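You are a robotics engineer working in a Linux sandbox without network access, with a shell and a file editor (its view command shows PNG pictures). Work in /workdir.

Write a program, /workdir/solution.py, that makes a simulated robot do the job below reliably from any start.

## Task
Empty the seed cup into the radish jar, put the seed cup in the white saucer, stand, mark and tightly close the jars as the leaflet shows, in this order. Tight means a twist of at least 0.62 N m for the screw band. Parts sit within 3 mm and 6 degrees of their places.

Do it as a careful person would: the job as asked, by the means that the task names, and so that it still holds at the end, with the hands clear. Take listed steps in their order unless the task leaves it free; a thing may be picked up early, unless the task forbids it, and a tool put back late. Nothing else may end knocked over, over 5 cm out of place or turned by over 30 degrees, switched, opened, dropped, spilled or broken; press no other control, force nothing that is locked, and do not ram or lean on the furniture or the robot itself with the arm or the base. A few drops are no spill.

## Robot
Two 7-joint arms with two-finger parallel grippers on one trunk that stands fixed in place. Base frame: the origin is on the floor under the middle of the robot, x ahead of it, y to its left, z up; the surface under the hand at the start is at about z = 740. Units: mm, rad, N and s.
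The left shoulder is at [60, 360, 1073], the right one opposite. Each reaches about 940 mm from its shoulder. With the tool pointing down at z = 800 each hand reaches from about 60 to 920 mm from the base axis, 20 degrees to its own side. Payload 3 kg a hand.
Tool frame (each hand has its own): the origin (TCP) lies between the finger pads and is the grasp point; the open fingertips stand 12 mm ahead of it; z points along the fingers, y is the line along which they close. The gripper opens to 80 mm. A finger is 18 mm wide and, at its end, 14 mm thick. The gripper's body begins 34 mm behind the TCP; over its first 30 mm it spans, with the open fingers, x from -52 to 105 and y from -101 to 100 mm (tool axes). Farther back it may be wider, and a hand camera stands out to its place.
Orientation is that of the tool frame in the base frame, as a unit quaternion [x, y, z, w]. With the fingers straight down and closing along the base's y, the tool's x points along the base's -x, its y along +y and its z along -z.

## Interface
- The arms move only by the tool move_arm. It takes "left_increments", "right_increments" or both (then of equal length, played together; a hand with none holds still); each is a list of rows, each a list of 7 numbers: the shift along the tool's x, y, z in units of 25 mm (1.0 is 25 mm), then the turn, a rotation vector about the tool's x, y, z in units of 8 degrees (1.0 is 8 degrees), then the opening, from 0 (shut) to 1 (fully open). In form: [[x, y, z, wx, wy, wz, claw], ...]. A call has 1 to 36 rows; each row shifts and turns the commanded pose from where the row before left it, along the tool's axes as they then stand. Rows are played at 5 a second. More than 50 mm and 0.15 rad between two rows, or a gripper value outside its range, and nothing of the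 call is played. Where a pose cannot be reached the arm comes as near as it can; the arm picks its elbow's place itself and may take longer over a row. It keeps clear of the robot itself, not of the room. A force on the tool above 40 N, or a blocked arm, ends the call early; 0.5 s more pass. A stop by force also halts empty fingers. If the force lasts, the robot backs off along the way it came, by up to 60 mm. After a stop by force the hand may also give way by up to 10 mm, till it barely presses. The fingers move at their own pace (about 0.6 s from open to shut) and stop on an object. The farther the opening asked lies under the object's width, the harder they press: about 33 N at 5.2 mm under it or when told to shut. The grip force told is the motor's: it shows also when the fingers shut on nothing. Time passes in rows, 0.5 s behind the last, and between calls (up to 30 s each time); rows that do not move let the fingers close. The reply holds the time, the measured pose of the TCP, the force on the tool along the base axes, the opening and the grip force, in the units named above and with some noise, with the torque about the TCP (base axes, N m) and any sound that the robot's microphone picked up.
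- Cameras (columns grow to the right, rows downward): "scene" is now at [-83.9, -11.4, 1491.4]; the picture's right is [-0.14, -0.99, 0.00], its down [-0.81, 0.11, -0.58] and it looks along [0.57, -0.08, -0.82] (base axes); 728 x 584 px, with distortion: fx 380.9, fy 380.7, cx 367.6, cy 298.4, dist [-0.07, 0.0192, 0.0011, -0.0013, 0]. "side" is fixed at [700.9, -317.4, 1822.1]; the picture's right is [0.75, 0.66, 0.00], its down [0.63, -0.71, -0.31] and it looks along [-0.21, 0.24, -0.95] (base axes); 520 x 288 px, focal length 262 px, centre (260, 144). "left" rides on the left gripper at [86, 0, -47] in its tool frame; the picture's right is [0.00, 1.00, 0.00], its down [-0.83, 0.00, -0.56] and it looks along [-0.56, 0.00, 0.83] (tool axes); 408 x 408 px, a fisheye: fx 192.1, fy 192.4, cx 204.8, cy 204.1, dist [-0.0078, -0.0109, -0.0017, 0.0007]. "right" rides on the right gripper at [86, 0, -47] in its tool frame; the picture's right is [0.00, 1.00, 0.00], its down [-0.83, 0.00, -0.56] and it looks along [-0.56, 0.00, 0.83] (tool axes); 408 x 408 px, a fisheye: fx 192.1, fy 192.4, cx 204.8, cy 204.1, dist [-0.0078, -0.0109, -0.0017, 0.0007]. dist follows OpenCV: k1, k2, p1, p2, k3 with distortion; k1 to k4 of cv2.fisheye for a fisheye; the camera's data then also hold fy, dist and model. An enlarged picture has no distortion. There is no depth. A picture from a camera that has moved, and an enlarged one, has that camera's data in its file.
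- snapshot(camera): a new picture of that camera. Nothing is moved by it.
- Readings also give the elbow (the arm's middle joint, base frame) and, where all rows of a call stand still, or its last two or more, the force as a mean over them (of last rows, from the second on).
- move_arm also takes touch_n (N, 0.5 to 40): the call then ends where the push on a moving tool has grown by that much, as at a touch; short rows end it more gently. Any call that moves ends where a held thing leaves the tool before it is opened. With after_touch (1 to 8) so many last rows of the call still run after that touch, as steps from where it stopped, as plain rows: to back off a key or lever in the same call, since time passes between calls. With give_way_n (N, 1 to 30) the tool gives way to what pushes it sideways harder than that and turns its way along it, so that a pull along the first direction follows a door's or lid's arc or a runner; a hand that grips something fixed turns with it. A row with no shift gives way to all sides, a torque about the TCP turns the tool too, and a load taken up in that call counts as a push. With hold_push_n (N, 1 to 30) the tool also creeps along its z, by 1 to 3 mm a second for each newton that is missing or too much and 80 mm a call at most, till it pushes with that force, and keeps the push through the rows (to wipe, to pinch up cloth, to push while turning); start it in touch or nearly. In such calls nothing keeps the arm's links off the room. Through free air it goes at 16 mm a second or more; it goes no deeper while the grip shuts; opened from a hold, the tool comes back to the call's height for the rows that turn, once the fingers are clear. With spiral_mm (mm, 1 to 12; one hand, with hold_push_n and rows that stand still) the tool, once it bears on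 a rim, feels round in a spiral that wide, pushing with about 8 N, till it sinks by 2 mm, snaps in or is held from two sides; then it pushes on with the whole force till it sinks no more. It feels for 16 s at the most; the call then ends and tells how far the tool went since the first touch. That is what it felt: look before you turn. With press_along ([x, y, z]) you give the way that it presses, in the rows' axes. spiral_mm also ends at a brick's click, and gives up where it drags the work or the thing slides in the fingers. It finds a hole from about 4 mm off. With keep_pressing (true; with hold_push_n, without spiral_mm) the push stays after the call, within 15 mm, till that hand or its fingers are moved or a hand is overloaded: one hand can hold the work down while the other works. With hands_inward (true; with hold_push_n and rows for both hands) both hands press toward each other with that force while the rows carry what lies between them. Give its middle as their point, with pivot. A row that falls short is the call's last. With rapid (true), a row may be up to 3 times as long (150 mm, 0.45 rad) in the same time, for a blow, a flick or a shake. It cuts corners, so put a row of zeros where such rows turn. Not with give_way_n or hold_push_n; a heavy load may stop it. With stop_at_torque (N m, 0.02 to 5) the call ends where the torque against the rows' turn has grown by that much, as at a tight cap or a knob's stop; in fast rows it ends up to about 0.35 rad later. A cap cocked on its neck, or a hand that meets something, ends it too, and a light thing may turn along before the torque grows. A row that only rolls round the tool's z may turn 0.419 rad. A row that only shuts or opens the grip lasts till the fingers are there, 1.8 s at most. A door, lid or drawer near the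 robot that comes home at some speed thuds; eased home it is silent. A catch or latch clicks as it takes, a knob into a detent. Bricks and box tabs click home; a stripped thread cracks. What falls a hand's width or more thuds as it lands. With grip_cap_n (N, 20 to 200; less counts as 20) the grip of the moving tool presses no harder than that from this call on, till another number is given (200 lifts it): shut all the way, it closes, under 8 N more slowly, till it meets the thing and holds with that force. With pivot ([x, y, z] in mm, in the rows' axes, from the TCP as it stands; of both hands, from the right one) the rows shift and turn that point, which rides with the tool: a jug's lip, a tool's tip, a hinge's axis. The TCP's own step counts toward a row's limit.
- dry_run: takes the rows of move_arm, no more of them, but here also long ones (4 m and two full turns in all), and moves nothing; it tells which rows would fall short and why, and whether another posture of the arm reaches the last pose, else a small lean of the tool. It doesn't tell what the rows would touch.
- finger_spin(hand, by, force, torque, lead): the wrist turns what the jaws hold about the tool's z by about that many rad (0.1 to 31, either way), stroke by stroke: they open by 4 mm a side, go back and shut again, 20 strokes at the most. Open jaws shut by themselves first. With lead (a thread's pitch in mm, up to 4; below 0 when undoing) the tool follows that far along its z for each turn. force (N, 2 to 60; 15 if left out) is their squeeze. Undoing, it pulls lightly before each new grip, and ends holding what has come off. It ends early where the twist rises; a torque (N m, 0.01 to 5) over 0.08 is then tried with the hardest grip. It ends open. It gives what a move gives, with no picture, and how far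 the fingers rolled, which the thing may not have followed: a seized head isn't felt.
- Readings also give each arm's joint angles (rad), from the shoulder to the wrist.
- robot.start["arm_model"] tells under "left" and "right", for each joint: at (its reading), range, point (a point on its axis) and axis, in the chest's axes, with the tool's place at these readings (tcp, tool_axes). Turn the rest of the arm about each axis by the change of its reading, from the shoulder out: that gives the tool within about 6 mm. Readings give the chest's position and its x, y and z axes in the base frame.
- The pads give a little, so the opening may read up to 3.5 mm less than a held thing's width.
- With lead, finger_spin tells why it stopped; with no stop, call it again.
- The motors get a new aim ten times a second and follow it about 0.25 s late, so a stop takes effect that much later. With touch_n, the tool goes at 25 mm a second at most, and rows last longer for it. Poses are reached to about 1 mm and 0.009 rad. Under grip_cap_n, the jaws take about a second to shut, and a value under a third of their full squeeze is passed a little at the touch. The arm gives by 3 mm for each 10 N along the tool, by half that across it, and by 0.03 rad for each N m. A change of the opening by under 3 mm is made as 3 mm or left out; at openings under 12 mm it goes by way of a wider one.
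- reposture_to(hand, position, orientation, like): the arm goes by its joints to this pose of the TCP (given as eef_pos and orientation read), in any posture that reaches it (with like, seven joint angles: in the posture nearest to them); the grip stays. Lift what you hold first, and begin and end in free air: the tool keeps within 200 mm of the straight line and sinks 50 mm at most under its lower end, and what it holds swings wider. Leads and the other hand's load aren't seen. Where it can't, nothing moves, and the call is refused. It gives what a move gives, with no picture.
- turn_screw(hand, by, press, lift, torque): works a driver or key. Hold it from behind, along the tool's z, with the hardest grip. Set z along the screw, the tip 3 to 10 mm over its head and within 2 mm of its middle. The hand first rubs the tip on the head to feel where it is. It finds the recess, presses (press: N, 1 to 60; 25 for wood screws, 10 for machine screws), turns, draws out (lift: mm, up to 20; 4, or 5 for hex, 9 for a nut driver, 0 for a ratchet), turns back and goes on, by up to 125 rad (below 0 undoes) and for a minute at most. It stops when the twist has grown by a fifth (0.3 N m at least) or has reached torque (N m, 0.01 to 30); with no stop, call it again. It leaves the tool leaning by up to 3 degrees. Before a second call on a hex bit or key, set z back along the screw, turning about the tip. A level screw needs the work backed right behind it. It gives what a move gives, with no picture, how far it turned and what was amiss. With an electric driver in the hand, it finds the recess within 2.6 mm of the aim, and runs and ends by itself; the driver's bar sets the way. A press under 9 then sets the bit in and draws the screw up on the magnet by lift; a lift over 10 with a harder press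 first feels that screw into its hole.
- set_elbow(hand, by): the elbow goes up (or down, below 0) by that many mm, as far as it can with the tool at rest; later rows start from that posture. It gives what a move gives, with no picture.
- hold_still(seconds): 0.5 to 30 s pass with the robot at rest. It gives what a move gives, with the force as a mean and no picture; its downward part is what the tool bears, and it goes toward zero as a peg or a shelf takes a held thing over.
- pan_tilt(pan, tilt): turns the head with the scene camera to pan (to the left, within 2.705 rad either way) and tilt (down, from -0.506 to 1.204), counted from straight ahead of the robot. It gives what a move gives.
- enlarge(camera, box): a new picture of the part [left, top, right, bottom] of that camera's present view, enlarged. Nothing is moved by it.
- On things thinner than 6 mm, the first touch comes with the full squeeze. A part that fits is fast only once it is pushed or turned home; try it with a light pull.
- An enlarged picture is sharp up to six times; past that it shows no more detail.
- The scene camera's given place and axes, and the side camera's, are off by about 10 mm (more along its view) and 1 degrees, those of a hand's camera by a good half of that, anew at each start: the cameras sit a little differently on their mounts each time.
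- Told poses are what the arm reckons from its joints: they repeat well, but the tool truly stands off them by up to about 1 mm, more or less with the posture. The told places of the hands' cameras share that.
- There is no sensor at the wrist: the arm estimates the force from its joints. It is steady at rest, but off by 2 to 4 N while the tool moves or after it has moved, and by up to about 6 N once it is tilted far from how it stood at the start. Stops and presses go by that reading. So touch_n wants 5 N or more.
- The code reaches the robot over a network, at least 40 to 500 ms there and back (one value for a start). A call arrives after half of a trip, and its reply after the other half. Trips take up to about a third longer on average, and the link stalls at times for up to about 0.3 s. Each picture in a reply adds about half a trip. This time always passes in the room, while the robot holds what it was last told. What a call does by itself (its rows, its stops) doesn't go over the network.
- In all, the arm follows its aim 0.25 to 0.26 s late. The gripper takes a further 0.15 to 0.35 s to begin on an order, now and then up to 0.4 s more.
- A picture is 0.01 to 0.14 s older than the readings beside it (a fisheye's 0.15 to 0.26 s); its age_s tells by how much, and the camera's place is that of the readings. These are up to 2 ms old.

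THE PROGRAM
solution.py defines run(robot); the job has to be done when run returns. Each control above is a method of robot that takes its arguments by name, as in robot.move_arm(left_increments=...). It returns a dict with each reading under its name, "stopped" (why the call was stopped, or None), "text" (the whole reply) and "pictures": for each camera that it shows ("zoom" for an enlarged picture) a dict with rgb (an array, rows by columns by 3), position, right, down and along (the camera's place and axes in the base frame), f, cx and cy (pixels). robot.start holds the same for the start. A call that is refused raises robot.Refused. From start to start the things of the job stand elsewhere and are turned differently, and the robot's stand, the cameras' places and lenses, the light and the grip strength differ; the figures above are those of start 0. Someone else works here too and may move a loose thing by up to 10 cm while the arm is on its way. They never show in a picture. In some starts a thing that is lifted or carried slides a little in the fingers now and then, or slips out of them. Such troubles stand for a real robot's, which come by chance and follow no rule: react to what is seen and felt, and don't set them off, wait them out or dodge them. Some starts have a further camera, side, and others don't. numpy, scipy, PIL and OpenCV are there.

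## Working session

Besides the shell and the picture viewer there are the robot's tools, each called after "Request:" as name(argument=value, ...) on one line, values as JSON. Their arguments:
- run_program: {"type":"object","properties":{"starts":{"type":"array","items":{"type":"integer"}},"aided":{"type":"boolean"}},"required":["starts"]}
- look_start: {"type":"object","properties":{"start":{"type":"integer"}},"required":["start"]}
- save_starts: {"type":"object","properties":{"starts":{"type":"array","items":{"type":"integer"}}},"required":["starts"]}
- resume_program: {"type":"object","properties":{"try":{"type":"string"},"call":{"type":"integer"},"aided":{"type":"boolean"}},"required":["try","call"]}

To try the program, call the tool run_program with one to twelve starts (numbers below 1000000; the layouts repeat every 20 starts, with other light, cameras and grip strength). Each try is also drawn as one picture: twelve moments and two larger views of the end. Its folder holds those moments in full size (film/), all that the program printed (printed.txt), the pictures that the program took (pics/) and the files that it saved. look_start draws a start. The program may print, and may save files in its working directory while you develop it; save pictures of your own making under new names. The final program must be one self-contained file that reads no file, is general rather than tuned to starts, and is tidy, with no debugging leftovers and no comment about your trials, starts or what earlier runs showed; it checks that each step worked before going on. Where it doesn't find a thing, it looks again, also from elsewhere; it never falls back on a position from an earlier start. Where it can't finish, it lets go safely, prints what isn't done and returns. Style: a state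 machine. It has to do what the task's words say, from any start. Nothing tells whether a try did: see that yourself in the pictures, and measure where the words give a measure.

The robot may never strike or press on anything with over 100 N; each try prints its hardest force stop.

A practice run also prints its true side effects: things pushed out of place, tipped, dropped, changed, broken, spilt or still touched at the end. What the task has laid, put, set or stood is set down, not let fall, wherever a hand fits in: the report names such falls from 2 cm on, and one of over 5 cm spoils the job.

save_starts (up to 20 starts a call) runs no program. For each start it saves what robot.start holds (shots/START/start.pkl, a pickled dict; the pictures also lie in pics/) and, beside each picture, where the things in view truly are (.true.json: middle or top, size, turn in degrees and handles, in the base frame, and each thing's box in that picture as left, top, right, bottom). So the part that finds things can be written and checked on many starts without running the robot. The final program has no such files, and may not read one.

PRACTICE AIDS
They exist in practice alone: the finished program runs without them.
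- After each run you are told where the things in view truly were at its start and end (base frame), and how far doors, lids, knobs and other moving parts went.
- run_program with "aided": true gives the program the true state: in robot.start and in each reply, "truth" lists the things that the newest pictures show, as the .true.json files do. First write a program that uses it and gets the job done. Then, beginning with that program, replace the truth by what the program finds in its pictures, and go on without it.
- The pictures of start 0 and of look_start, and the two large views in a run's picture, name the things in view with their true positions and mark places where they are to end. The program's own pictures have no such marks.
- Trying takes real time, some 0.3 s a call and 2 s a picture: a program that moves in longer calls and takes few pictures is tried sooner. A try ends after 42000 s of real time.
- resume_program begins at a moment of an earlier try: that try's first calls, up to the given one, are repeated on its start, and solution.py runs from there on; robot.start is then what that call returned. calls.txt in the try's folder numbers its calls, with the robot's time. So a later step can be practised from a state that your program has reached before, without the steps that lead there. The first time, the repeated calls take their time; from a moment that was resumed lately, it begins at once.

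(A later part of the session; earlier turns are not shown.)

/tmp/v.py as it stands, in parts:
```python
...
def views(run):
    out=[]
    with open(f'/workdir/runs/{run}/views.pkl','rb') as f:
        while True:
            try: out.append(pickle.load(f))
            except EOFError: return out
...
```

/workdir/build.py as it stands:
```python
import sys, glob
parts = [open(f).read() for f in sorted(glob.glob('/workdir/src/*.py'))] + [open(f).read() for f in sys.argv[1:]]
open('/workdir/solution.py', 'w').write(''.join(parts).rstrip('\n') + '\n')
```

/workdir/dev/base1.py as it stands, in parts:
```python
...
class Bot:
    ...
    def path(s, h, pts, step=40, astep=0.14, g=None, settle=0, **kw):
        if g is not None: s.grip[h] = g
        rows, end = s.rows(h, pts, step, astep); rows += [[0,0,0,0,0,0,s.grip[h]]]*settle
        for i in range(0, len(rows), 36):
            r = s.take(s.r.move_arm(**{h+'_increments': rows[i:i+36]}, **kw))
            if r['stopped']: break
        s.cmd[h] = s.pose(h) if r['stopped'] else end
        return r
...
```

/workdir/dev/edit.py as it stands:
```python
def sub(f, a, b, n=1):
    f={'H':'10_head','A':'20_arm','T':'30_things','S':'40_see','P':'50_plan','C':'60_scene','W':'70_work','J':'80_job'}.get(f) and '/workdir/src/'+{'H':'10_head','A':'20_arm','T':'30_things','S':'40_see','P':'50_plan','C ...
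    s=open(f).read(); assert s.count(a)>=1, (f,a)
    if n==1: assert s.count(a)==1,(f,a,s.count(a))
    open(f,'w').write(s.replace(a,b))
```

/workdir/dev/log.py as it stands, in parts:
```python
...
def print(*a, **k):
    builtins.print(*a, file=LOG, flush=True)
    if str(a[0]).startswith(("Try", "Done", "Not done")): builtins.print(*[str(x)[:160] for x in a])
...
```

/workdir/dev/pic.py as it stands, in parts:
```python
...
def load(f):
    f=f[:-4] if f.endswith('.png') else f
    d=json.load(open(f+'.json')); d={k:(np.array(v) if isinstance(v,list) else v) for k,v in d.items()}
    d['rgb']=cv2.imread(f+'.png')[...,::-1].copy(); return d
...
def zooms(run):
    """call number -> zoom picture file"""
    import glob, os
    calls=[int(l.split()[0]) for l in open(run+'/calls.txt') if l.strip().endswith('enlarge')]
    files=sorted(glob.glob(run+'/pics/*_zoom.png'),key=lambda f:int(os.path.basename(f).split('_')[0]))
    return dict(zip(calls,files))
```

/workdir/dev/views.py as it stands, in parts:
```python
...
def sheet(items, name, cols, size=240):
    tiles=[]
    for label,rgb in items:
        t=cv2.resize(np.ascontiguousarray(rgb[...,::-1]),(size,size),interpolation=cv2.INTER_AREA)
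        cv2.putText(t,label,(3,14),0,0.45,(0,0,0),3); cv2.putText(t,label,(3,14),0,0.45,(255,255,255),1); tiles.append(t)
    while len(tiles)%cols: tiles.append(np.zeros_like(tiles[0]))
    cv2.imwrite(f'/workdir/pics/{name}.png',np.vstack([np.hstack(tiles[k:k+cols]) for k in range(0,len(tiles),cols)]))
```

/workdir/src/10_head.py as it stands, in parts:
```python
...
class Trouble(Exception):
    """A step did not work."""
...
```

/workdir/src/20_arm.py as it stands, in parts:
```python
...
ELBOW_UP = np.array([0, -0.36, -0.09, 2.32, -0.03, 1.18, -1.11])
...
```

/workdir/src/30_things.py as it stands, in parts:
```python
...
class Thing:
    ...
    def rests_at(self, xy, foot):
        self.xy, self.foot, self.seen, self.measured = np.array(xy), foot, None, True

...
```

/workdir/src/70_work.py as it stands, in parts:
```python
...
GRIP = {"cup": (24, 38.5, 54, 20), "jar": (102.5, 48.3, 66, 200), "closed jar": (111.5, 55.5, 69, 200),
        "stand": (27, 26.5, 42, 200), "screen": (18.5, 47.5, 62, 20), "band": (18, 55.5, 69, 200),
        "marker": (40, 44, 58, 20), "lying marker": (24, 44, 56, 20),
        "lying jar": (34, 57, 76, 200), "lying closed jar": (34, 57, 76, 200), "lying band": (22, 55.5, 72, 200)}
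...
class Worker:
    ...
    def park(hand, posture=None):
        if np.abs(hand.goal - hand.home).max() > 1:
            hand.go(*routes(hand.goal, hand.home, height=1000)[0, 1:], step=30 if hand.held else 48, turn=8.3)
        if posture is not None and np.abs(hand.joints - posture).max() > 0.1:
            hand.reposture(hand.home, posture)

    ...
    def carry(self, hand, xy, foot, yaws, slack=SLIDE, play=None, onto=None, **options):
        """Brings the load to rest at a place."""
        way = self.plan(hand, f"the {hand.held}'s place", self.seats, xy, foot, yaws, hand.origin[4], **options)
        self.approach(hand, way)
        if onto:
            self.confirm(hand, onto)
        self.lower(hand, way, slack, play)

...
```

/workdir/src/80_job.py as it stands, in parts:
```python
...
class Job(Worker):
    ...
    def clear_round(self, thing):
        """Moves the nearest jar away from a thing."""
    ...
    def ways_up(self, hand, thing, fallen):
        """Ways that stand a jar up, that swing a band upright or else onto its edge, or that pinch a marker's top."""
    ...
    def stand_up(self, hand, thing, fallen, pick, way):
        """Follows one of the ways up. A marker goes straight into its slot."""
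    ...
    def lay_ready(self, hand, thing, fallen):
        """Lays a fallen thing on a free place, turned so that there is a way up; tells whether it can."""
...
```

```bash
cd /workdir; cat src/40_see.py; cat dev/views.py; cat dev/pic.py | head -40
```

```text
# ---------------------------------------------------------------- pictures

def soft(value, edge, width):
    """0 below the edge and 1 above it, with a ramp of this width."""
    return np.clip((value - edge) / width + 0.5, 0, 1)


class View:
    """A picture without distortion and its camera."""

    def __init__(self, picture):
        self.at = np.array(picture["position"], float)
        self.axes = np.array([picture[k] for k in ("right", "down", "along")], float)
        self.f, self.centre = float(picture["f"]), np.array([picture["cx"], picture["cy"]], float)
        self.logs = cv2.GaussianBlur(np.log(picture["rgb"].astype(np.float32) + 6), (0, 0), 0.6)

    def corrected(self, mount):
        """The same view from a camera that is shifted (mm) and turned (degrees) on its mount."""
        view = copy.copy(self)
        view.at = self.at + mount[:3] @ self.axes
        view.axes = Rotation.from_rotvec(mount[3:], degrees=True).as_matrix() @ self.axes
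        return view

    def without_shading(self):
        """The same view with nothing but its colours, so that shadows show no edges."""
        view = copy.copy(self)
        view.logs = (self.logs - self.logs.mean(-1, keepdims=True)) / 2
        return view

    def project(self, points):
        seen = (points - self.at) @ self.axes.T
        return self.centre + self.f * seen[..., :2] / np.maximum(seen[..., 2:], 1e-3)

    def meet(self, pixels, z):
        """Where the rays through these pixels meet a level plane."""
        rays = (pixels - self.centre) / self.f @ self.axes[:2] + self.axes[2]
        return self.at[:2] + rays[..., :2] * (z - self.at[2]) / rays[..., 2:]

    def sample(self, points):
        """Logarithms of the colours at a 2-d array of points; NaN outside the picture."""
        return cv2.remap(self.logs, self.project(points).astype(np.float32), None, cv2.INTER_LINEAR,
                         borderMode=cv2.BORDER_CONSTANT, borderValue=(np.nan,) * 3)


def tones(logs):
    """Redness, yellowness and brightness."""
    return np.stack([logs[..., 0] - logs[..., 1], logs[..., 1] - logs[..., 2], logs.mean(-1)], -1)


def paint(tone, name):
    """How well tones, taken against the table's, match a colour: 0 to 1."""
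    red, yellow, bright = np.moveaxis(tone, -1, 0)
    if name == "radish":
        return soft(red - yellow, 0.7, 0.4)
    if name == "mung":
        return soft(-red, 0.22, 0.2) * soft(yellow, 0.22, 0.2)
    if name == "lentil":
        return soft(red, 0.4, 0.15) * soft(red + yellow, 0.98, 0.25) * soft(yellow - red, -0.22, 0.2)
    if name == "wood":
        return soft(red, 0.15, 0.1) * soft(yellow, 0.14, 0.1) * soft(-red, -0.7, 0.2)
    if name == "white":
        return soft(bright, 0.15, 0.3) * soft(-yellow, -0.15, 0.1) * soft(red, 0.03, 0.06) * soft(-red, -0.3, 0.1)
    if name == "dark":
        return soft(-bright, 0.5, 0.6) * soft(-red, -0.8, 0.2)
    return soft(-abs(red), -0.1, 0.08) * soft(-abs(yellow), -0.15, 0.1)


class Chart:
    """Views laid flat on level planes, where outlines and colours are looked for."""

    def __init__(self, views, low, high, cell):
        self.views, self.cell = views, cell
        self.xy = np.stack(np.meshgrid(*(np.arange(a, b, cell) for a, b in zip(low, high)), indexing="ij"), -1)
        self.table = np.zeros(3, np.float32)
        self.layers, self.edge_layers, self.paints = {}, {}, {}

    def layer(self, z):
        if z not in self.layers:
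            points = lifted(self.xy, z)
            logs = np.full(points.shape, np.nan, np.float32)
            for view in self.views:
                logs = np.where(np.isnan(logs), view.sample(points), logs)
            self.layers[z] = logs
        return self.layers[z]

    def edges(self, z):
        """Edge directions as doubled angles, of strength 0 to 1."""
        if z not in self.edge_layers:
            gx, gy = (np.nan_to_num(cv2.Sobel(self.layer(z), cv2.CV_32F, k, 1 - k, scale=1 / 8)) for k in (0, 1))
            power = (gx ** 2 + gy ** 2).sum(-1) + 0.04 ** 2
            self.edge_layers[z] = [cv2.GaussianBlur(part.sum(-1) / power, (0, 0), 0.8)
                                   for part in (gx ** 2 - gy ** 2, 2 * gx * gy)]
        return self.edge_layers[z]

    def gather(self, values, points, weights=1.0):
        """For each place, the mean of the values at the points round it."""
        half = int(np.abs(points).max() / self.cell) + 2
        kernel = np.zeros((2 * half + 1,) * 2, np.float32)
        np.add.at(kernel, tuple(np.round(points / self.cell).astype(int).T + half), weights / len(points))
        return cv2.filter2D(values, -1, kernel, borderType=cv2.BORDER_CONSTANT)

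    def outline(self, z, outline):
        points, (nx, ny) = outline[0], outline[1].T
        along, across = self.edges(z)
        return self.gather(along, points, nx ** 2 - ny ** 2) + self.gather(across, points, 2 * nx * ny)

    def colour(self, z, name, outline):
        if (z, name) not in self.paints:
            values = np.nan_to_num(paint(tones(self.layer(z)) - self.table, name)).astype(np.float32)
            if name in SEEDS:  # fill in the lettering
                values = cv2.morphologyEx(values, cv2.MORPH_CLOSE, np.ones((5, 5), np.uint8))
            self.paints[z, name] = values
        return self.gather(self.paints[z, name], outline[0])

    def near(self, xy, radius):
        return np.linalg.norm(self.xy - xy, axis=-1) < radius

    def peak(self, scores):
        """The best score and its place."""
        best = np.unravel_index(np.argmax(scores), scores.shape)
        return float(scores[best]), self.xy[best].copy()

    def best_turn(self, scoring, turns):
        """The best score, place and turn."""
        return max(((*self.peak(scoring(turn)), turn) for turn in turns), key=lambda found: found[0])


class Survey(Chart):
    """Finds the things roughly, in pictures taken from the robot's side."""

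    def __init__(self, views):
        super().__init__(views, (330, -620), (1040, 620), 2.0)
        tone = tones(self.layer(TABLE))[(self.xy[..., 0] > 430) & (self.xy[..., 0] < 850)]
        tone = tone[~np.isnan(tone[:, 0])]
        low, high = np.percentile(tone[:, 0], [10, 35])
        self.table = np.median(tone[(tone[:, 0] >= low) & (tone[:, 0] <= high)], axis=0)

    def board(self, side):
        def scoring(turn):
            rim, inside, outside = (laid(box(*(BOARD_HALF + d)), turn=turn) for d in (-1, -10, 10))
            scores = (self.outline(BOARD_RIM, rim) + self.colour(BOARD_RIM, "wood", inside)
                      - self.colour(BOARD_RIM, "wood", outside))
            return np.where(self.xy[..., 1] * side > 120, scores, 0)

        turn = self.best_turn(scoring, np.arange(-28.0, 29, 4))[2]
        return self.best_turn(scoring, turn + np.arange(-3.0, 3.1, 1))

    def leaflet(self):
        def scoring(turn):
            foot, inside, outside = (laid(line((d, -205), (d, 205)), turn=turn) for d in (0, 12, -12))
            beside = laid(joined(line((20, s * 235), (90, s * 245)) for s in (1, -1)), turn=turn)
            return (self.outline(TABLE, foot) / 2 + self.colour(TABLE, "white", inside)
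                    - self.colour(TABLE, "white", outside) - self.colour(TABLE, "white", beside) / 2)

        return self.best_turn(scoring, np.arange(-24.0, 25, 3))

    def stand(self):
        def scoring(turn):
            sizes = [self.outline(STAND_TOP, laid(STAND_VIEW, turn=turn, scale=scale)) for scale in (0.97, 1.0, 1.03)]
            return 2 * np.max(sizes, axis=0) + self.colour(STAND_TOP, "wood", laid(box(*(STAND_HALF - 6)), turn=turn)) / 2

        turn = self.best_turn(scoring, np.arange(-180.0, 180, 4))[2]
        return self.best_turn(scoring, turn + np.add.outer([0, 180], np.arange(-3.0, 3.1, 1)).ravel())

    def patches(self, seed, z):
        """How much each place looks like a small patch in a seed's colour."""
        return self.colour(z, seed, joined(map(ring, (3, 8, 13)))) - self.colour(z, seed, ring(48))

    def scores(self, kind, foot, seed=None):
        """How much each place looks like a thing of this kind with its foot at this height."""
        top = foot + HEIGHT[kind]
        if kind == "saucer":
            return self.outline(top, ring(46.5)) + self.colour(top, "white", joined(map(ring, (15, 30, 40))))
        if kind == "screen":
            return (self.outline(top, ring(24.5)) + self.outline(top, ring(17.9)) / 2
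                    + self.colour(top, "white", ring(21)) - self.colour(top, "white", ring(32))
                    - 2 * self.colour(top, "dark", ring(13)))
        if kind == "band":
            return (self.outline(top, ring(28)) + self.outline(top, ring(19))
                    + self.colour(top, "dark", ring(13, -60, 60)) / 2 - self.colour(top, "white", ring(12)))
        if kind == "cup":
            return (self.outline(top, ring(20)) / 2 + self.colour(top, "radish", ring(18))
                    + self.colour(top - 20, "radish", ring(19, 130, 230)) / 2 - self.colour(top, "radish", ring(30, -80, 80)))
        if kind == "marker":
            face, beside = line((0, -19), (0, 19)), joined(line((0, s * 27), (0, s * 36)) for s in (1, -1))
            return (sum(self.colour(top - d, seed, face) for d in (3, 21)) + self.colour(top - 12, seed, face) / 2
                    - self.colour(top - 12, seed, beside) - self.colour(top + 8, seed, face))
        front = ring(29, 110, 250)
        label = sum(self.colour(foot + z, seed, front) for z in (55, 62, 69)) / 3
        beside = sum(self.colour(foot + z, seed, front) for z in (44, 79)) / 2
        wood = sum(self.colour(foot + z, "wood", front) for z in (30, 44, 85, 92)) / 4
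        edges = sum(self.outline(foot + z, ring(29, 120, 240)) for z in (57.5, LABEL_TOP)) / 2
        mouth = self.outline(top, ring(23 if kind == "jar" else 28))
        return 2 * label - beside + (edges + mouth - wood) / 2


class Closeup(Chart):
    """Measures one outline exactly, in a picture taken from straight above it."""

    def __init__(self, view, xy, span, cell=0.4):
        super().__init__([view], xy - span, xy + span, cell)
        self.middle = xy

    def any_way(self, z, outline, allowed, step):
        """Score, place and turn of an outline that lies at one of the allowed places and may point anywhere."""
        return self.best_turn(lambda turn: allowed * self.outline(z, laid(outline, turn=turn)), np.arange(-180.0, 180, step))

    def fit(self, z, outline, turn, within):
        """Score, place, turn and scale of the outline, which lies near the middle."""
        def scoring(scale):
            scores = self.outline(z, laid(outline, turn=turn or 0.0, scale=scale))
            return np.where(self.near(self.middle, within), scores, -1)

        _, xy, scale = self.best_turn(scoring, np.arange(0.94, 1.07, 0.02))
        fields = [cv2.GaussianBlur(field, (0, 0), 0.8) for field in self.edges(z)]

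        def misfit(guess):
            points, normals = laid(outline, guess[:2], 0.0 if turn is None else guess[3], guess[2])
            cells = ((points - self.xy[0, 0]) / self.cell).T
            along, across = (map_coordinates(field, cells, order=1) for field in fields)
            return -np.mean(along * (normals[:, 0] ** 2 - normals[:, 1] ** 2) + across * 2 * normals.prod(1))

        start = np.array([*xy, scale, turn or 0.0])
        simplex = np.vstack([start, start + np.diag([0.4, 0.4, 0.01, 1.5])])
        best = minimize(misfit, start, method="Nelder-Mead", options={"initial_simplex": simplex, "xatol": 0.01})
        return -best.fun, best.x[:2], None if turn is None else best.x[3], best.x[2]

import pickle, glob, numpy as np, cv2
def views(run):
    out=[]
    with open(f'/workdir/runs/{run}/views.pkl','rb') as f:
        while True:
            try: out.append(pickle.load(f))
            except EOFError: return out
def sheet(items, name, cols, size=240):
    tiles=[]
    for label,rgb in items:
        t=cv2.resize(np.ascontiguousarray(rgb[...,::-1]),(size,size),interpolation=cv2.INTER_AREA)
        cv2.putText(t,label,(3,14),0,0.45,(0,0,0),3); cv2.putText(t,label,(3,14),0,0.45,(255,255,255),1); tiles.append(t)
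    while len(tiles)%cols: tiles.append(np.zeros_like(tiles[0]))
    cv2.imwrite(f'/workdir/pics/{name}.png',np.vstack([np.hstack(tiles[k:k+cols]) for k in range(0,len(tiles),cols)]))
import json, numpy as np, cv2
np.set_printoptions(precision=2, suppress=True, linewidth=200)
def load(f):
    f=f[:-4] if f.endswith('.png') else f
    d=json.load(open(f+'.json')); d={k:(np.array(v) if isinstance(v,list) else v) for k,v in d.items()}
    d['rgb']=cv2.imread(f+'.png')[...,::-1].copy(); return d
def ray(p,u,v):
    return p['along']+p['right']*(u-p['cx'])/p['f']+p['down']*(v-p['cy'])/p['f']
def onz(p,u,v,z):
    r=ray(p,u,v); return p['position']+r*(z-p['position'][2])/r[2]
def proj(p,X):
    d=np.asarray(X,float)-p['position']; z=d@p['along']
    return np.stack([p['cx']+p['f']*(d@p['right'])/z,p['cy']+p['f']*(d@p['down'])/z],-1)
def zooms(run):
    """call number -> zoom picture file"""
    import glob, os
    calls=[int(l.split()[0]) for l in open(run+'/calls.txt') if l.strip().endswith('enlarge')]
    files=sorted(glob.glob(run+'/pics/*_zoom.png'),key=lambda f:int(os.path.basename(f).split('_')[0]))
    return dict(zip(calls,files))
```

```bash
cd /workdir; cat > /tmp/t.py <<'EOF'
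import sys; sys.path.insert(0,'/workdir/dev')
from pic import *; from views import *
z=zooms('runs/068_start315'); ks=[k for k in z if 97<k<160]; print(ks)
sheet([(str(k),load(z[k])['rgb']) for k in ks if k in (100,103,106,109,112,133,136,141,144,147,150)] ,'t',4,300)
z2=zooms('runs/068_start302'); print([k for k in z2 if 160<k<232])
sheet([(str(k),load(z2[k])['rgb']) for k in z2 if k in (221,218,215,212,249,264)] ,'t2',3,400)
EOF
python3 /tmp/t.py
```

```text
[101, 104, 107, 110, 115, 116, 119, 120, 121, 122, 126, 127, 128, 129, 133, 136, 137, 138, 141, 144, 147, 150, 155, 156, 159]
[166, 167, 170, 171, 172, 173, 177, 178, 179, 180, 184, 188, 189, 192, 193, 194, 195, 199, 200, 201, 202, 206, 208, 209, 212, 215, 218, 221, 231]
```

```bash
cd /workdir; cat > /tmp/t.py <<'EOF'
import sys; sys.path.insert(0,'/workdir/dev')
from pic import *; from views import *
z=zooms('runs/068_start315'); z2=zooms('runs/068_start302')
sheet([(str(k),load(z[k])['rgb']) for k in (101,104,107,110,136,141)]+[('302:'+str(k),load(z2[k])['rgb']) for k in (212,221)] ,'t',4,300)
EOF
python3 /tmp/t.py
```

```text
(no output)
```

View /workdir/pics/t.png

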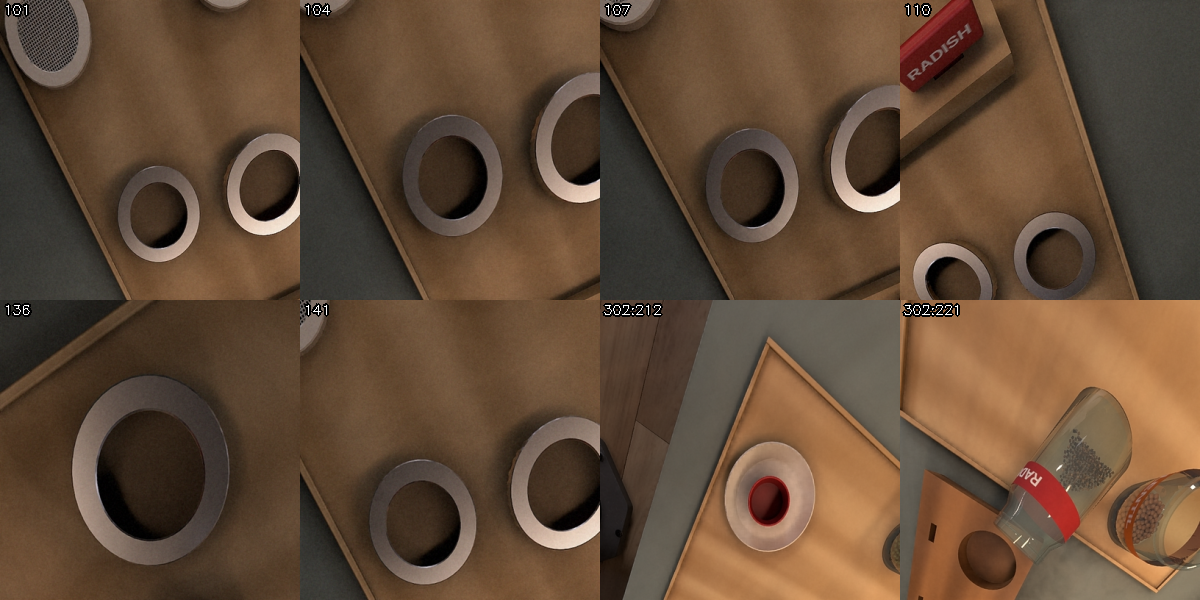

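```bash
cd /workdir; for r in 304 305; do grep -B32 -A22 "the band stops" runs/068_start$r/log.txt | sed -e 's/err None tilt None//' -e 's/^\[[0-9]* [0-9]*s\] *landed/L/' | tr '\n' '~' | sed -e 's/~L / /g' | tr '~' '\n' | cut -c1-700; echo; done; grep -B8 -A12 "not in the middle" runs/068_start305/log.txt | cut -c1-120; cat dev/bands.py
```

```text
[381 730s]   stroke 846.6 847.0 False
[384 733s]   sight band h 189 aside 1 score 0.85 [637.4 132.2] moved [-2.7 -0.8] dz -0.4 
[384 733s] put a band on the mung jar
[387 738s]   sight band h 189 aside 2 score 0.91 [ 682.1 -161.6] moved [0.3 0.4] dz 0.2 
[388 738s]   sight upturned band h 189 aside 3 score 0.67 [ 682.1 -161.7] moved [-0. -0.] dz 0.6 
[389 738s]   sight band h 189 aside 3 score 0.89 [ 682.1 -161.7] moved [-0.1 -0. ] dz 0.1 
[395 750s]   sight band h 64 aside 82 score 0.89 [ 681.5 -161.3] moved [-0.7  0.4] dz 2.6 
[402 762s]   sight screen h 195 aside 1 score 0.94 [637.8  44.7] moved [-0.  -0.4] dz 0.3  [ 0.7  0.2 11.4]  [ 0.2  0.2 11.5]  [ 0.9  0.2 11.5]  [ 1.4  0.9 11.5]  [-0.3 -1.  10.9]  [ 2.1 -0.7 11.5]  [ 0.8  1.9 11.4]  [ 1.2 -1.  11.4]  [-0.4  0.7 11.4]  [ 2.2  0.4 11.2]  [-1.3  0.7 11.6]  [ 2.5  1.8 11.2]  [-1.  -0.6 11.8]  [ 0.6 -2.  11.5]  [-0.2  1.7 11.7]  [ 3.3  0.4 11.4]  [-0.3 -1.9 11.6]  [ 1.9  2.7 11.6]  [ 1.6 -1.8 11.5]  [-1.8 -1.3 11.5]  [ 0.3  3.1 11.6]  [-2.7 -0.  11.5]  [ 2.9 -0.7 11.5]  [-0.7  2.1 11.3] 
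Trying to put a band on the mung jar: the band stops 11 mm over its seat [ 0.4  0.2 -0.6] 
[527 935s] put a band on the mung jar
[530 943s]   sight band h 194 aside 1 score 0.90 [ 681.8 -162. ] moved [-0.4 -0.4] dz 0.0 
[531 943s]   sight upturned band h 194 aside 1 score 0.68 [ 681.7 -162. ] moved [-0. -0.] dz 0.8 
[532 943s]   sight band h 194 aside 1 score 0.89 [ 681.7 -162. ] moved [-0.1  0. ] dz 0.3 
[538 955s]   sight band h 65 aside 83 score 0.72 [ 681.8 -161.1] moved [0.  0.9] dz 2.6 
[545 968s]   sight screen h 195 aside 0 score 0.93 [638.2  46. ] moved [0.5 1.3] dz 0.5  [ 0.1  0.  -0.4] 
[556 992s]   stroke 852.0 848.8 True
[566 1011s]   stroke 848.8 846.0 True
[576 1030s]   stroke 846.0 846.0 False
[579 1034s]   sight band h 189 aside 0 score 0.85 [638.4  47. ] moved [-1.1  0.3] dz -0.4 
[579 1034s] put a band on the lentil jar
[582 1039s]   sight band h 190 aside 5 score 0.89 [ 625.3 -348.5] moved [-0.1  0. ] dz 0.2 
[583 1039s]   sight upturned band h 190 aside 5 score 0.65 [ 625.4 -348.5] moved [0.1 0. ] dz 1.0 
[584 1039s]   sight band h 190 aside 5 score 0.87 [ 625.4 -348.4] moved [0.1 0. ] dz -0.0 
[590 1051s]   sight band h 64 aside 82 score 0.84 [ 625.6 -347.4] moved [0.2 1. ] dz 2.4 
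[597 1064s]   sight screen h 195 aside 0 score 0.94 [637.7 -41.5] moved [-0.1 -0.2] dz 0.8  [ 0.5  0.  -0.6] 
[608 1088s]   stroke 852.0 848.4 True
[618 1108s]   stroke 848.4 846.0 True
[628 1127s]   stroke 846.0 846.5 False

L [ 0.3 -0.4  0.1] 
[349 650s]   sight screen h 195 aside 1 score 0.90 [ 652.6 -131. ] moved [-0.2  0.3] dz 0.6 
[349 650s] put a band on the radish jar
[352 653s]   sight band h 197 aside 1 score 0.85 [ 614.6 -257.8] moved [ 2.3 -0. ] dz 0.5 
[353 653s]   sight upturned band h 197 aside 3 score 0.59 [ 614.7 -257.9] moved [ 0.1 -0.1] dz 1.0 
[354 653s]   sight band h 197 aside 3 score 0.84 [ 614.6 -257.8] moved [ 0. -0.] dz 0.1 
[360 664s]   sight band h 81 aside 90 score 0.69 [ 614.1 -256.6] moved [-0.5  1.2] dz 2.5 
[367 678s]   sight screen h 195 aside 1 score 0.91 [652.8  42.9] moved [-0.1  0.2] dz 0.5  [-0.1  0.8 11.7]  [ 0.1  0.2 11.8]  [-0.1  1.4 11.7]  [-0.9  0.1 11.8]  [ 1.3  1.  11.5]  [-1.6  1.5 11.8]  [ 0.8  2.5 11.7]  [ 0.3 -1.1 11.2]  [-0.9  1.9 11.5]  [ 1.2 -0.3 11.6]  [-2.  -0.1 11.6]  [-1.  -1.  11.7]  [ 1.7  1.9 11.4]  [-0.6  2.7 11.5]  [ 2.4 -0.2 11.5]  [-2.5  1.6 11.7]  [ 2.7  0.9 11.4]  [ 0.7  1.1 11.7]  [-0.4  0.7 11.6]  [-2.1 -0.7 11.6]  [ 0.5  3.4 11.5]  [-1.4  3.4 11.8]  [ 2.4  2.5 11.7]  [-2.8  0.2 11.7] 
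Trying to put a band on the radish jar: the band stops 12 mm over its seat [-0.1 -0.1 -0.4] 
[492 836s] put a band on the radish jar
[495 844s]   sight band h 197 aside 1 score 0.84 [ 613.4 -257.9] moved [-1.2 -0.1] dz 0.7 
[496 844s]   sight upturned band h 196 aside 1 score 0.58 [ 613.5 -258.1] moved [ 0.1 -0.2] dz 1.2 
[497 844s]   sight band h 196 aside 1 score 0.83 [ 613.4 -257.9] moved [ 0. -0.] dz 0.0 
[503 855s]   sight band h 80 aside 90 score 0.70 [ 613.  -256.9] moved [-0.4  1. ] dz 2.8 
[510 868s]   sight screen h 196 aside 1 score 0.90 [654.2  43. ] moved [1.4 0.1] dz 0.4  [ 0.1 -0.1  4.8]  [ 0.6 -0.   4.7]  [-1.  -0.1  4.8]  [-0.2 -1.  -0.6] 
[534 907s]   stroke 852.0 848.5 True
[544 925s]   stroke 848.5 846.0 True
[554 942s]   stroke 846.0 846.0 False
[557 945s]   sight band h 189 aside 1 score 0.85 [653.5  43.3] moved [-0.5  1.3] dz 0.3 
[557 945s] put a band on the mung jar
[560 950s]   sight band h 190 aside 3 score 0.83 [ 563.9 -437.4] moved [ 0.4 -0.1] dz 0.9 
[561 950s]   sight upturned band h 189 aside 4 score 0.58 [ 564.  -437.5] moved [ 0.2 -0.1] dz 1.5 
[562 950s]   sight band h 189 aside 4 score 0.83 [ 563.8 -437.4] moved [-0. -0.] dz 0.1 
[568 961s]   sight band h 81 aside 90 score 0.84 [ 562.9 -436.5] moved [-0.9  0.9] dz 2.9 
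[575 973s]   sight screen h 194 aside 1 score 0.90 [652.9 -43.8] moved [0.  0.3] dz 0.5  [ 0.5 -0.2 -0.9] 

[53 105s]   sight cup h 75 aside 22 score 0.81 [647.3 268.5] moved [ 0.6 -0.2] dz -0.0 err None tilt None
[60 130s]   seed left 0.0
[60 130s] put the seed cup in the saucer
[63 134s]   sight saucer h 194 aside 1 score 0.91 [518.8 308.1] moved [-0.   0.3] dz -0.2 err None tilt None
[69 146s]   sight saucer h 120 aside 22 score 0.64 [519.6 307.2] moved [ 0.8 -0.8] dz -0.8 err None tilt None
[70 152s]    landed [-0.8 -0.4  0. ] 
[75 158s]   sight cup h 194 aside 1 score 0.89 [516.5 307.7] moved [-2.3 -0.4] dz 0.1 err None tilt None
[76 158s]   sight saucer h 217 aside 2 score 0.89 [518.8 307.7] moved [2.3 0. ] dz 0.3 err None tilt None
Trying to put the seed cup in the saucer: the cup is not in the middle of the saucer
[81 164s] put the seed cup in the saucer
[84 181s]   sight cup h 195 aside 2 score 0.88 [516.7 307.7] moved [0.2 0. ] dz 0.2 err None tilt None
[85 181s]   sight saucer h 218 aside 2 score 0.89 [519.1 307.7] moved [ 2.4 -0. ] dz 0.4 err None tilt None
[88 184s]   sight cup h 196 aside 2 score 0.87 [516.5 307.7] moved [-0.2 -0. ] dz 0.2 err None tilt None
[93 193s]   sight cup h 60 aside 79 score 0.82 [517.1 308.3] moved [0.6 0.6] dz 0.0 err None tilt None
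[100 204s]   sight saucer h 195 aside 1 score 0.90 [519.1 307.9] moved [ 0.3 -0.2] dz -0.3 err None tilt None
[106 214s]   sight saucer h 71 aside 79 score 0.52 [519.  308.6] moved [-0.1  0.7] dz -1.3 err None tilt None
[109 218s]   sight saucer h 195 aside 1 score 0.91 [519. 308.] moved [-0.1  0.1] dz -0.2 err None tilt None
[115 233s]    landed [ 0.5 -0.  -0.1] 
[120 239s]   sight cup h 195 aside 1 score 0.87 [519.8 307.6] moved [ 0.8 -0.3] dz 0.3 err None tilt None
[121 239s]   sight saucer h 218 aside 1 score 0.89 [518.8 307.4] moved [-1.  -0.2] dz 0.2 err None tilt None
[121 239s] set up the right camera
import sys,glob,re
for run in sorted(sum([glob.glob(f'/workdir/runs/{p}_start*') for p in sys.argv[1:]],[])):
    state='';seq=[];pre=''
    def flush():
        global seq,pre
        if seq: print(run[-11:],state[14:20],len(seq),pre,' '.join(f'{z:.0f}' for z in seq))
        seq=[];pre=''
    for l in open(run+'/log.txt'):
        m=re.match(r'\[\d+ \d+s\] (\S.*)',l)
        if m or l.startswith('Try'): flush(); state=m.group(1) if m else ''; continue
        if 'put a band' in state:
            if 'landed' in l: seq.append(float(re.search(r'landed \[(.*)\]',l).group(1).split()[2]))
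            if ' over ' in l: pre+=l.split('band',1)[1].split('gap')[0]
            if 'sight screen' in l and 'err [' in l: pre+=' serr '+l.split('err')[1].strip()
```

```bash
cd /workdir/dev; cat > /tmp/ed.py <<'EOF'
from edit import sub
sub('W', '''        for yaw, rise in ((-30, 130), (-30, 100), (-30, 0), (150, 0), (150, 100)):''',
 '''        for yaw, rise in ((-30, 130), (-30, 100), (-30, 0), (30, 0), (90, 0), (150, 0), (150, 100)):''')
sub('W', '''            if len(sights) == 1:  # the first view only serves to find it
                xy, within = found, 30.0
''', '''            xy, within = found, 30.0
''')
sub('W', '''            for view, pixels in sights[1:]:
''', '''            for view, pixels in sights[1:]:  # the first view only serves to find it
''')
sub('W', '''np.abs(solution.fun[:-6]).max() > 5:''', '''np.abs(solution.fun[:-6]).max() > 7:''')
sub('H', '''def first(items):''', '''class Blocked(Trouble):
    """The fingers meet something before they are round a thing."""


def first(items):''')
sub('W', '''            raise Trouble(f"something is in the way of the fingers at the {thing}")''', '''            raise Blocked(f"something is in the way of the fingers at the {thing}")''')
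sub('J', '''                raise Trouble("something is in the way of the fingers at the jar")''', '''                raise Blocked("something is in the way of the fingers at the jar")''')
sub('J', '''                    self.carry(hand, flat.xy, flat.foot, way[-1, 3], hang=max(hand.hang, 15), without=[thing])
''', '''                    self.carry(hand, flat.xy, flat.foot, way[-1, 3], slack=PROPPED, depth=PROPPED,
                               hang=max(hand.hang, 15), without=[thing])
''')
sub('J', '''                ways = first(self.ways_up(hand, thing, fallen))
                if ways:
                    self.stand_up(hand, thing, fallen, *ways)
                elif not self.lay_ready(hand, thing, fallen):
                    self.clear_round(thing)
''', '''                ways = first(self.ways_up(hand, thing, fallen))
                try:
                    if ways:
                        self.stand_up(hand, thing, fallen, *ways)
                    elif not self.lay_ready(hand, thing, fallen):
                        self.clear_round(thing)
                except Blocked:  # it lies aslant on something, so it is taken higher up and laid flat
                    fallen.foot = hand.at[2] + 4 - GRIP[fallen.kind][0]
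                    self.park(hand, ELBOW_UP)
                    self.lay_ready(hand, thing, fallen) or self.clear_round(thing)
''')
sub('J', '''BAND_SWING = 87.0''', '''PROPPED = 40.0  # how much higher a fallen thing may lie where it rests on another
BAND_SWING = 87.0''')
EOF
PYTHONPATH=/workdir/dev python3 /tmp/ed.py; cat res.py e13.py; sed -n 158,168p ../runs/068_start302/calls.txt | tr '\n' ';'
```

```text
# ================= dev only: resumed experiments
import pickle, builtins
np.set_printoptions(precision=2, suppress=True, linewidth=200)
class Resumed:
    def __init__(self, robot, layout):
        self._r, self.Refused = robot, robot.Refused
        base = pickle.load(open(f'/workdir/shots/{layout}/start.pkl', 'rb'))
        now = dict(robot.hold_still(seconds=0.5))
        pics = {h: robot.snapshot(camera=h)["pictures"][h] for h in ("left", "right")}
        self.start = {**base, **now, "pictures": pics, "arm_model": base["arm_model"]}
    def __getattr__(self, name): return getattr(self._r, name)
def truth(robot, hand, kind):
    r = robot.snapshot(camera=hand.name)
    c = [t for t in r.get("truth", []) if t["name"].endswith(kind)]
    if not c: return None
    t = min(c, key=lambda t: np.linalg.norm(np.array((t.get("centre") or t["top"])[:2]) - hand.at[:2]))
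    return {k: v for k, v in t.items() if k not in ("size", "name", "box")}

def restore(robot, layout, calibrate=("right",), cls=None):
    """a Job whose belief is taken from the truth (aided resume)"""
    robot = Spy(Resumed(robot._r, layout)) if hasattr(robot, "_r") else Resumed(robot, layout); job = (cls or Job)(robot); sc = job.scene
    for h in job.hands:
        h.goal[3] = bearing(h.at[:2] - h.arm.points[1, :2]) - 60 * h.side; h.sync()
        j7 = h.joints[6]; best = None
        for k in (-360, 0, 360):
            g = h.goal + [0, 0, 0, k, 0]; e = np.abs(h.arm.follow(ELBOW_UP, subdivide(np.array([[h.home, g]]), 25, 8))[0][0, -1] - h.joints).max()
            if best is None or e < best[0]: best = (e, g)
        h.goal = best[1]
    job.park_both(); views = sc.head_views(); sc.survey(views, sc.fixtures + [sc.stand], True)
    T = robot.snapshot(camera="scene")["truth"]
    def get(name): return [t for t in T if t["name"] == name and "centre" in t]
    def put(thing, t, placed):
        thing.rests_at(t["centre"][:2], t["foot_top_z"][0]); thing.placed = placed
        if thing not in sc.known: sc.known.append(thing)
    t = get("wooden jar stand")[0]; put(sc.stand, t, True); sc.stand.turn = wrap(t["yaw"] + 90); sc.stand.foot = TABLE
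    t = get("seed cup")[0]; put(sc.cup, t, True); sc.saucer.rests_at(t["centre"][:2], sc.cup.foot - 4); sc.saucer.placed = True; sc.known.append(sc.saucer)
    for seed in SEEDS:
        t = get(seed + " jar")[0]; put(sc.jars[seed], t, np.linalg.norm(t["centre"][:2] - sc.stand.well(seed)) < 8)
        t = get(seed + " marker")[0]; put(sc.markers[seed], t, np.linalg.norm(t["centre"][:2] - sc.stand.slot(seed)) < 8); sc.markers[seed].turn = sc.stand.turn if sc.markers[seed].placed else sc.boards[1].turn
    for name, group in (("sprouting screen", sc.screens), ("screw band", sc.bands)):
        left = get(name); todo = []
        for seed in SEEDS:
            t = [t for t in left if np.linalg.norm(t["centre"][:2] - sc.jars[seed].xy) < 6]
            if t: put(group[seed], t[0], True); left.remove(t[0])
            else: todo.append(seed)
        for seed, t in zip(todo, left): put(group[seed], t, False)
    for seed in SEEDS:
        if sc.bands[seed].placed: sc.close(seed)
    for name in calibrate: job.calibrate(getattr(job, name))
    return job

def run(robot):
    job = restore(Spy(robot), LAYOUT, calibrate=(), cls=LogJob); sc = job.scene
    import re
    for h, m in zip(job.hands, re.findall(r"mount (\[.*\])", open(f"/workdir/runs/{FROM}/log.txt").read())): h.mount = np.array(eval(m))
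    job.robot.truth = []; TWEAK(job)
    job.states = [s._replace(action=(lambda s: lambda: (job.say(s.name), s.action()))(s)) for s in job.states if not s.name.startswith(SKIP) or s.thing]
    job.passed = {s for s in job.states if s.thing and s.thing.placed}
    job.states.insert(0, State("begin", lambda: None))
    job.run()
SKIP = ("find", "set up", "empty", "bring", "check the seed")
LAYOUT = 0
def TWEAK(job): pass
158 293.7 s move_arm;159 294.7 s move_arm;160 295.9 s move_arm;161 298.2 s move_arm;162 299.4 s move_arm;163 300.6 s move_arm;164 301.8 s move_arm;165 305.0 s move_arm;166 305.1 s enlarge;167 305.3 s enlarge;168 319.9 s move_arm;
```

```bash
cd /workdir; cat > /tmp/e.py <<'EOF'
LAYOUT, FROM = 2, "068_start302"
SKIP = ("find", "set up", "empty", "bring", "check", "tighten", "put the", "take")
def TWEAK(job):
    j = job.scene.jars["radish"]; j.rests_at((700, 301), 746.0)
    job.states = [s for s in job.states if s.name == "stand the radish jar"]
EOF
python3 build.py dev/log.py dev/res.py dev/e13.py /tmp/e.py
```

```text
(no output)
```

Request:
resume_program(try="068_start302", call=163, aided=true)

```text
start 302: the program ran to its end; ended at 540 s after 150 calls; force stops 0; side effects: none; picture: runs/069_start302/film.png
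truly, at the start (base frame, mm): seed cup middle [563.0, 225.0, 763.0], turned 104.0 degrees; radish jar middle [730.0, 297.0, 798.0], turned 36.0 degrees; cup saucer top [602.0, 336.0, 750.0], turned -88.0 degrees; wooden jar stand middle [617.0, 8.0, 757.0], turned -89.0 degrees; radish marker middle [791.0, -426.0, 770.0], turned -91.0 degrees; sprouting screen middle [573.0, -245.0, 752.0], turned 70.0 degrees; mung jar middle [765.0, 383.0, 798.0], turned -90.0 degrees; mung marker middle [794.0, -266.0, 770.0], turned -91.0 degrees; sprouting screen middle [593.0, -342.0, 752.0], turned -91.0 degrees; lentil jar middle [765.0, 207.0, 798.0], turned -90.0 degrees; lentil marker middle [793.0, -346.0, 770.0], turned -91.0 degrees; sprouting screen middle [610.0, -422.0, 752.0], turned -161.0 degrees; screw band middle [656.0, -256.0, 756.0], turned 65.0 degrees; screw band middle [688.0, -344.0, 756.0], turned 89.0 degrees; screw band middle [686.0, -432.0, 756.0], turned 89.0 degrees
truly, at the end (base frame, mm): seed cup middle [600.0, 335.0, 767.0], turned 149.0 degrees; radish jar middle [651.0, 93.0, 804.0], turned -172.0 degrees; cup saucer top [602.0, 336.0, 750.0], turned -88.0 degrees; wooden jar stand middle [637.0, 8.0, 757.0], turned -90.0 degrees; radish marker middle [791.0, -426.0, 770.0], turned -91.0 degrees; sprouting screen middle [573.0, -245.0, 752.0], turned 70.0 degrees; mung jar middle [765.0, 383.0, 798.0], turned -90.0 degrees; mung marker middle [794.0, -266.0, 770.0], turned -91.0 degrees; sprouting screen middle [593.0, -342.0, 752.0], turned -91.0 degrees; lentil jar middle [765.0, 206.0, 798.0], turned -89.0 degrees; lentil marker middle [793.0, -346.0, 770.0], turned -91.0 degrees; sprouting screen middle [610.0, -422.0, 752.0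], turned -161.0 degrees; screw band middle [656.0, -256.0, 756.0], turned 65.0 degrees; screw band middle [688.0, -344.0, 756.0], turned 89.0 degrees; screw band middle [686.0, -432.0, 756.0], turned 89.0 degrees; jar board middle [695.0, 295.0, 745.0], turned -90.0 degrees
Trying to stand the radish jar: no jar is seen where it was
Done.
```

```bash
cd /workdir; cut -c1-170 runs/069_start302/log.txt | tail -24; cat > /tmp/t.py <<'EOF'
import sys; sys.path.insert(0,'/workdir/dev')
from pic import *; from views import *
V=views('069_start302'); sheet([(f"{v['n']} {v['tag']} {v.get('kind')}",v['pic']['rgb']) for v in V[-10:]],'t',5,260)
EOF
python3 /tmp/t.py
```

```text
Trying to stand the radish jar: no jar is seen where it was
[14 323s]   overlook left
[21 337s]   overlook right
[31 351s]   sight jar h 195 aside 0 score 0.07 [686.42 310.41] moved [-13.58   9.41] dz -2.1 err [-78.58 -72.59] tilt 0
[46 370s]   sight lying jar h 195 aside 0 score 0.33 [682.48 175.22] moved [1.48 7.22] dz -6.0 err [-1.52 -5.78] tilt 74
[49 373s]   sight lying jar h 195 aside 0 score 0.35 [681.79 172.44] moved [-0.69 -2.78] dz -3.2 err [-2.21 -8.56] tilt 74
[67 410s]    took radish lying jar yaw -104 own [-9.38 -0.43] dz -4.4 tilt 74 gap 57.4 grip 31.3
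[73 420s]    over radish lying jar yaw -135 own [-9.33 -0.28] dz -4.1 tilt 75 gap 57.4 grip 31.0
[75 428s]    landed [-0.5 -0.2 10.4] 
[80 433s]   sight jar h 195 aside 1 score 0.21 [673.47 254.88] moved [13.47 14.88] dz -10.9 err [9.47 9.88] tilt 90
[96 454s]   sight lying jar h 195 aside 1 score 0.63 [652.61 233.51] moved [2.61 1.51] dz 1.0 err [-11.39 -11.49] tilt 90
[107 473s]    took radish lying jar yaw 42 own [15.61  0.67] dz -5.7 tilt 90 gap 57.7 grip 31.1
[113 490s]    over radish jar yaw -135 own [-5.3  -0.78] dz -16.0 tilt 0 gap 57.7 grip 31.0
[114 495s]    landed [0.3 0.1 1.4] 
[119 501s]   sight jar h 194 aside 1 score 0.90 [663.2  243.35] moved [3.2  3.35] dz -1.7 err [-0.8  -1.65] tilt 0
[119 501s] stand the radish jar
[122 504s]   sight jar h 195 aside 1 score 0.92 [663.44 243.37] moved [0.24 0.02] dz 0.6 err [-0.56 -1.63] tilt 0
[128 510s]   sight label h 86 aside 85 score 0.64 [663.38 244.3 ] moved [-0.07  0.93] dz 0.6 err [-0.62 -0.7 ] tilt 0
[133 516s]    took radish jar yaw -135 own [-2.05 -0.64] dz -50.1 tilt 0 gap 48.7 grip 31.2
[136 520s]   sight well h 256 aside 1 score 0.85 [650.07  91.97] moved [-0.93 -2.03] dz 0.4 err None tilt None
[141 529s]    over radish jar yaw -135 own [-1.06  0.07] dz -50.4 tilt 0 gap 48.7 grip 31.1
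[142 535s]    landed [ 0.53 -0.17  0.3 ] 
[147 539s]   sight jar h 194 aside 1 score 0.90 [650.38  91.65] moved [ 0.31 -0.32] dz 2.5 err [-0.62 -1.35] tilt 0
Done.
```

View /workdir/pics/t.png

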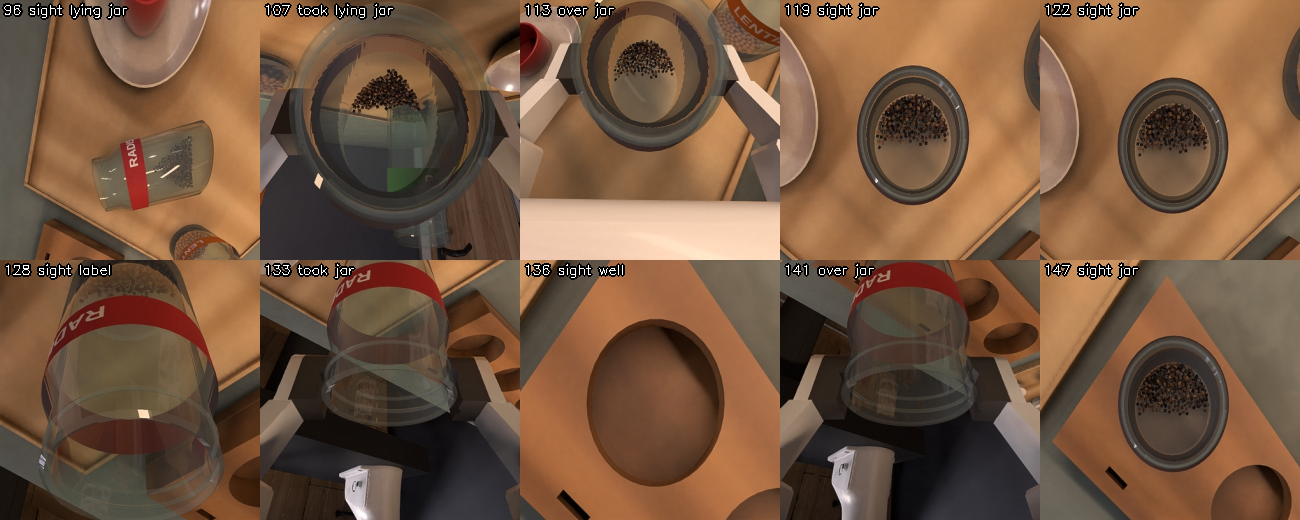

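```bash
cd /workdir; rm -rf bak/src_v10; cp -r src bak/src_v10; python3 build.py dev/log.py; python3 -c "import solution"; rm -rf runs/0[0-5]*/pics runs/066_*/pics; df -h . | tail -1
```

```text
/dev/vda        252G  5.9G   76G   8% /
```

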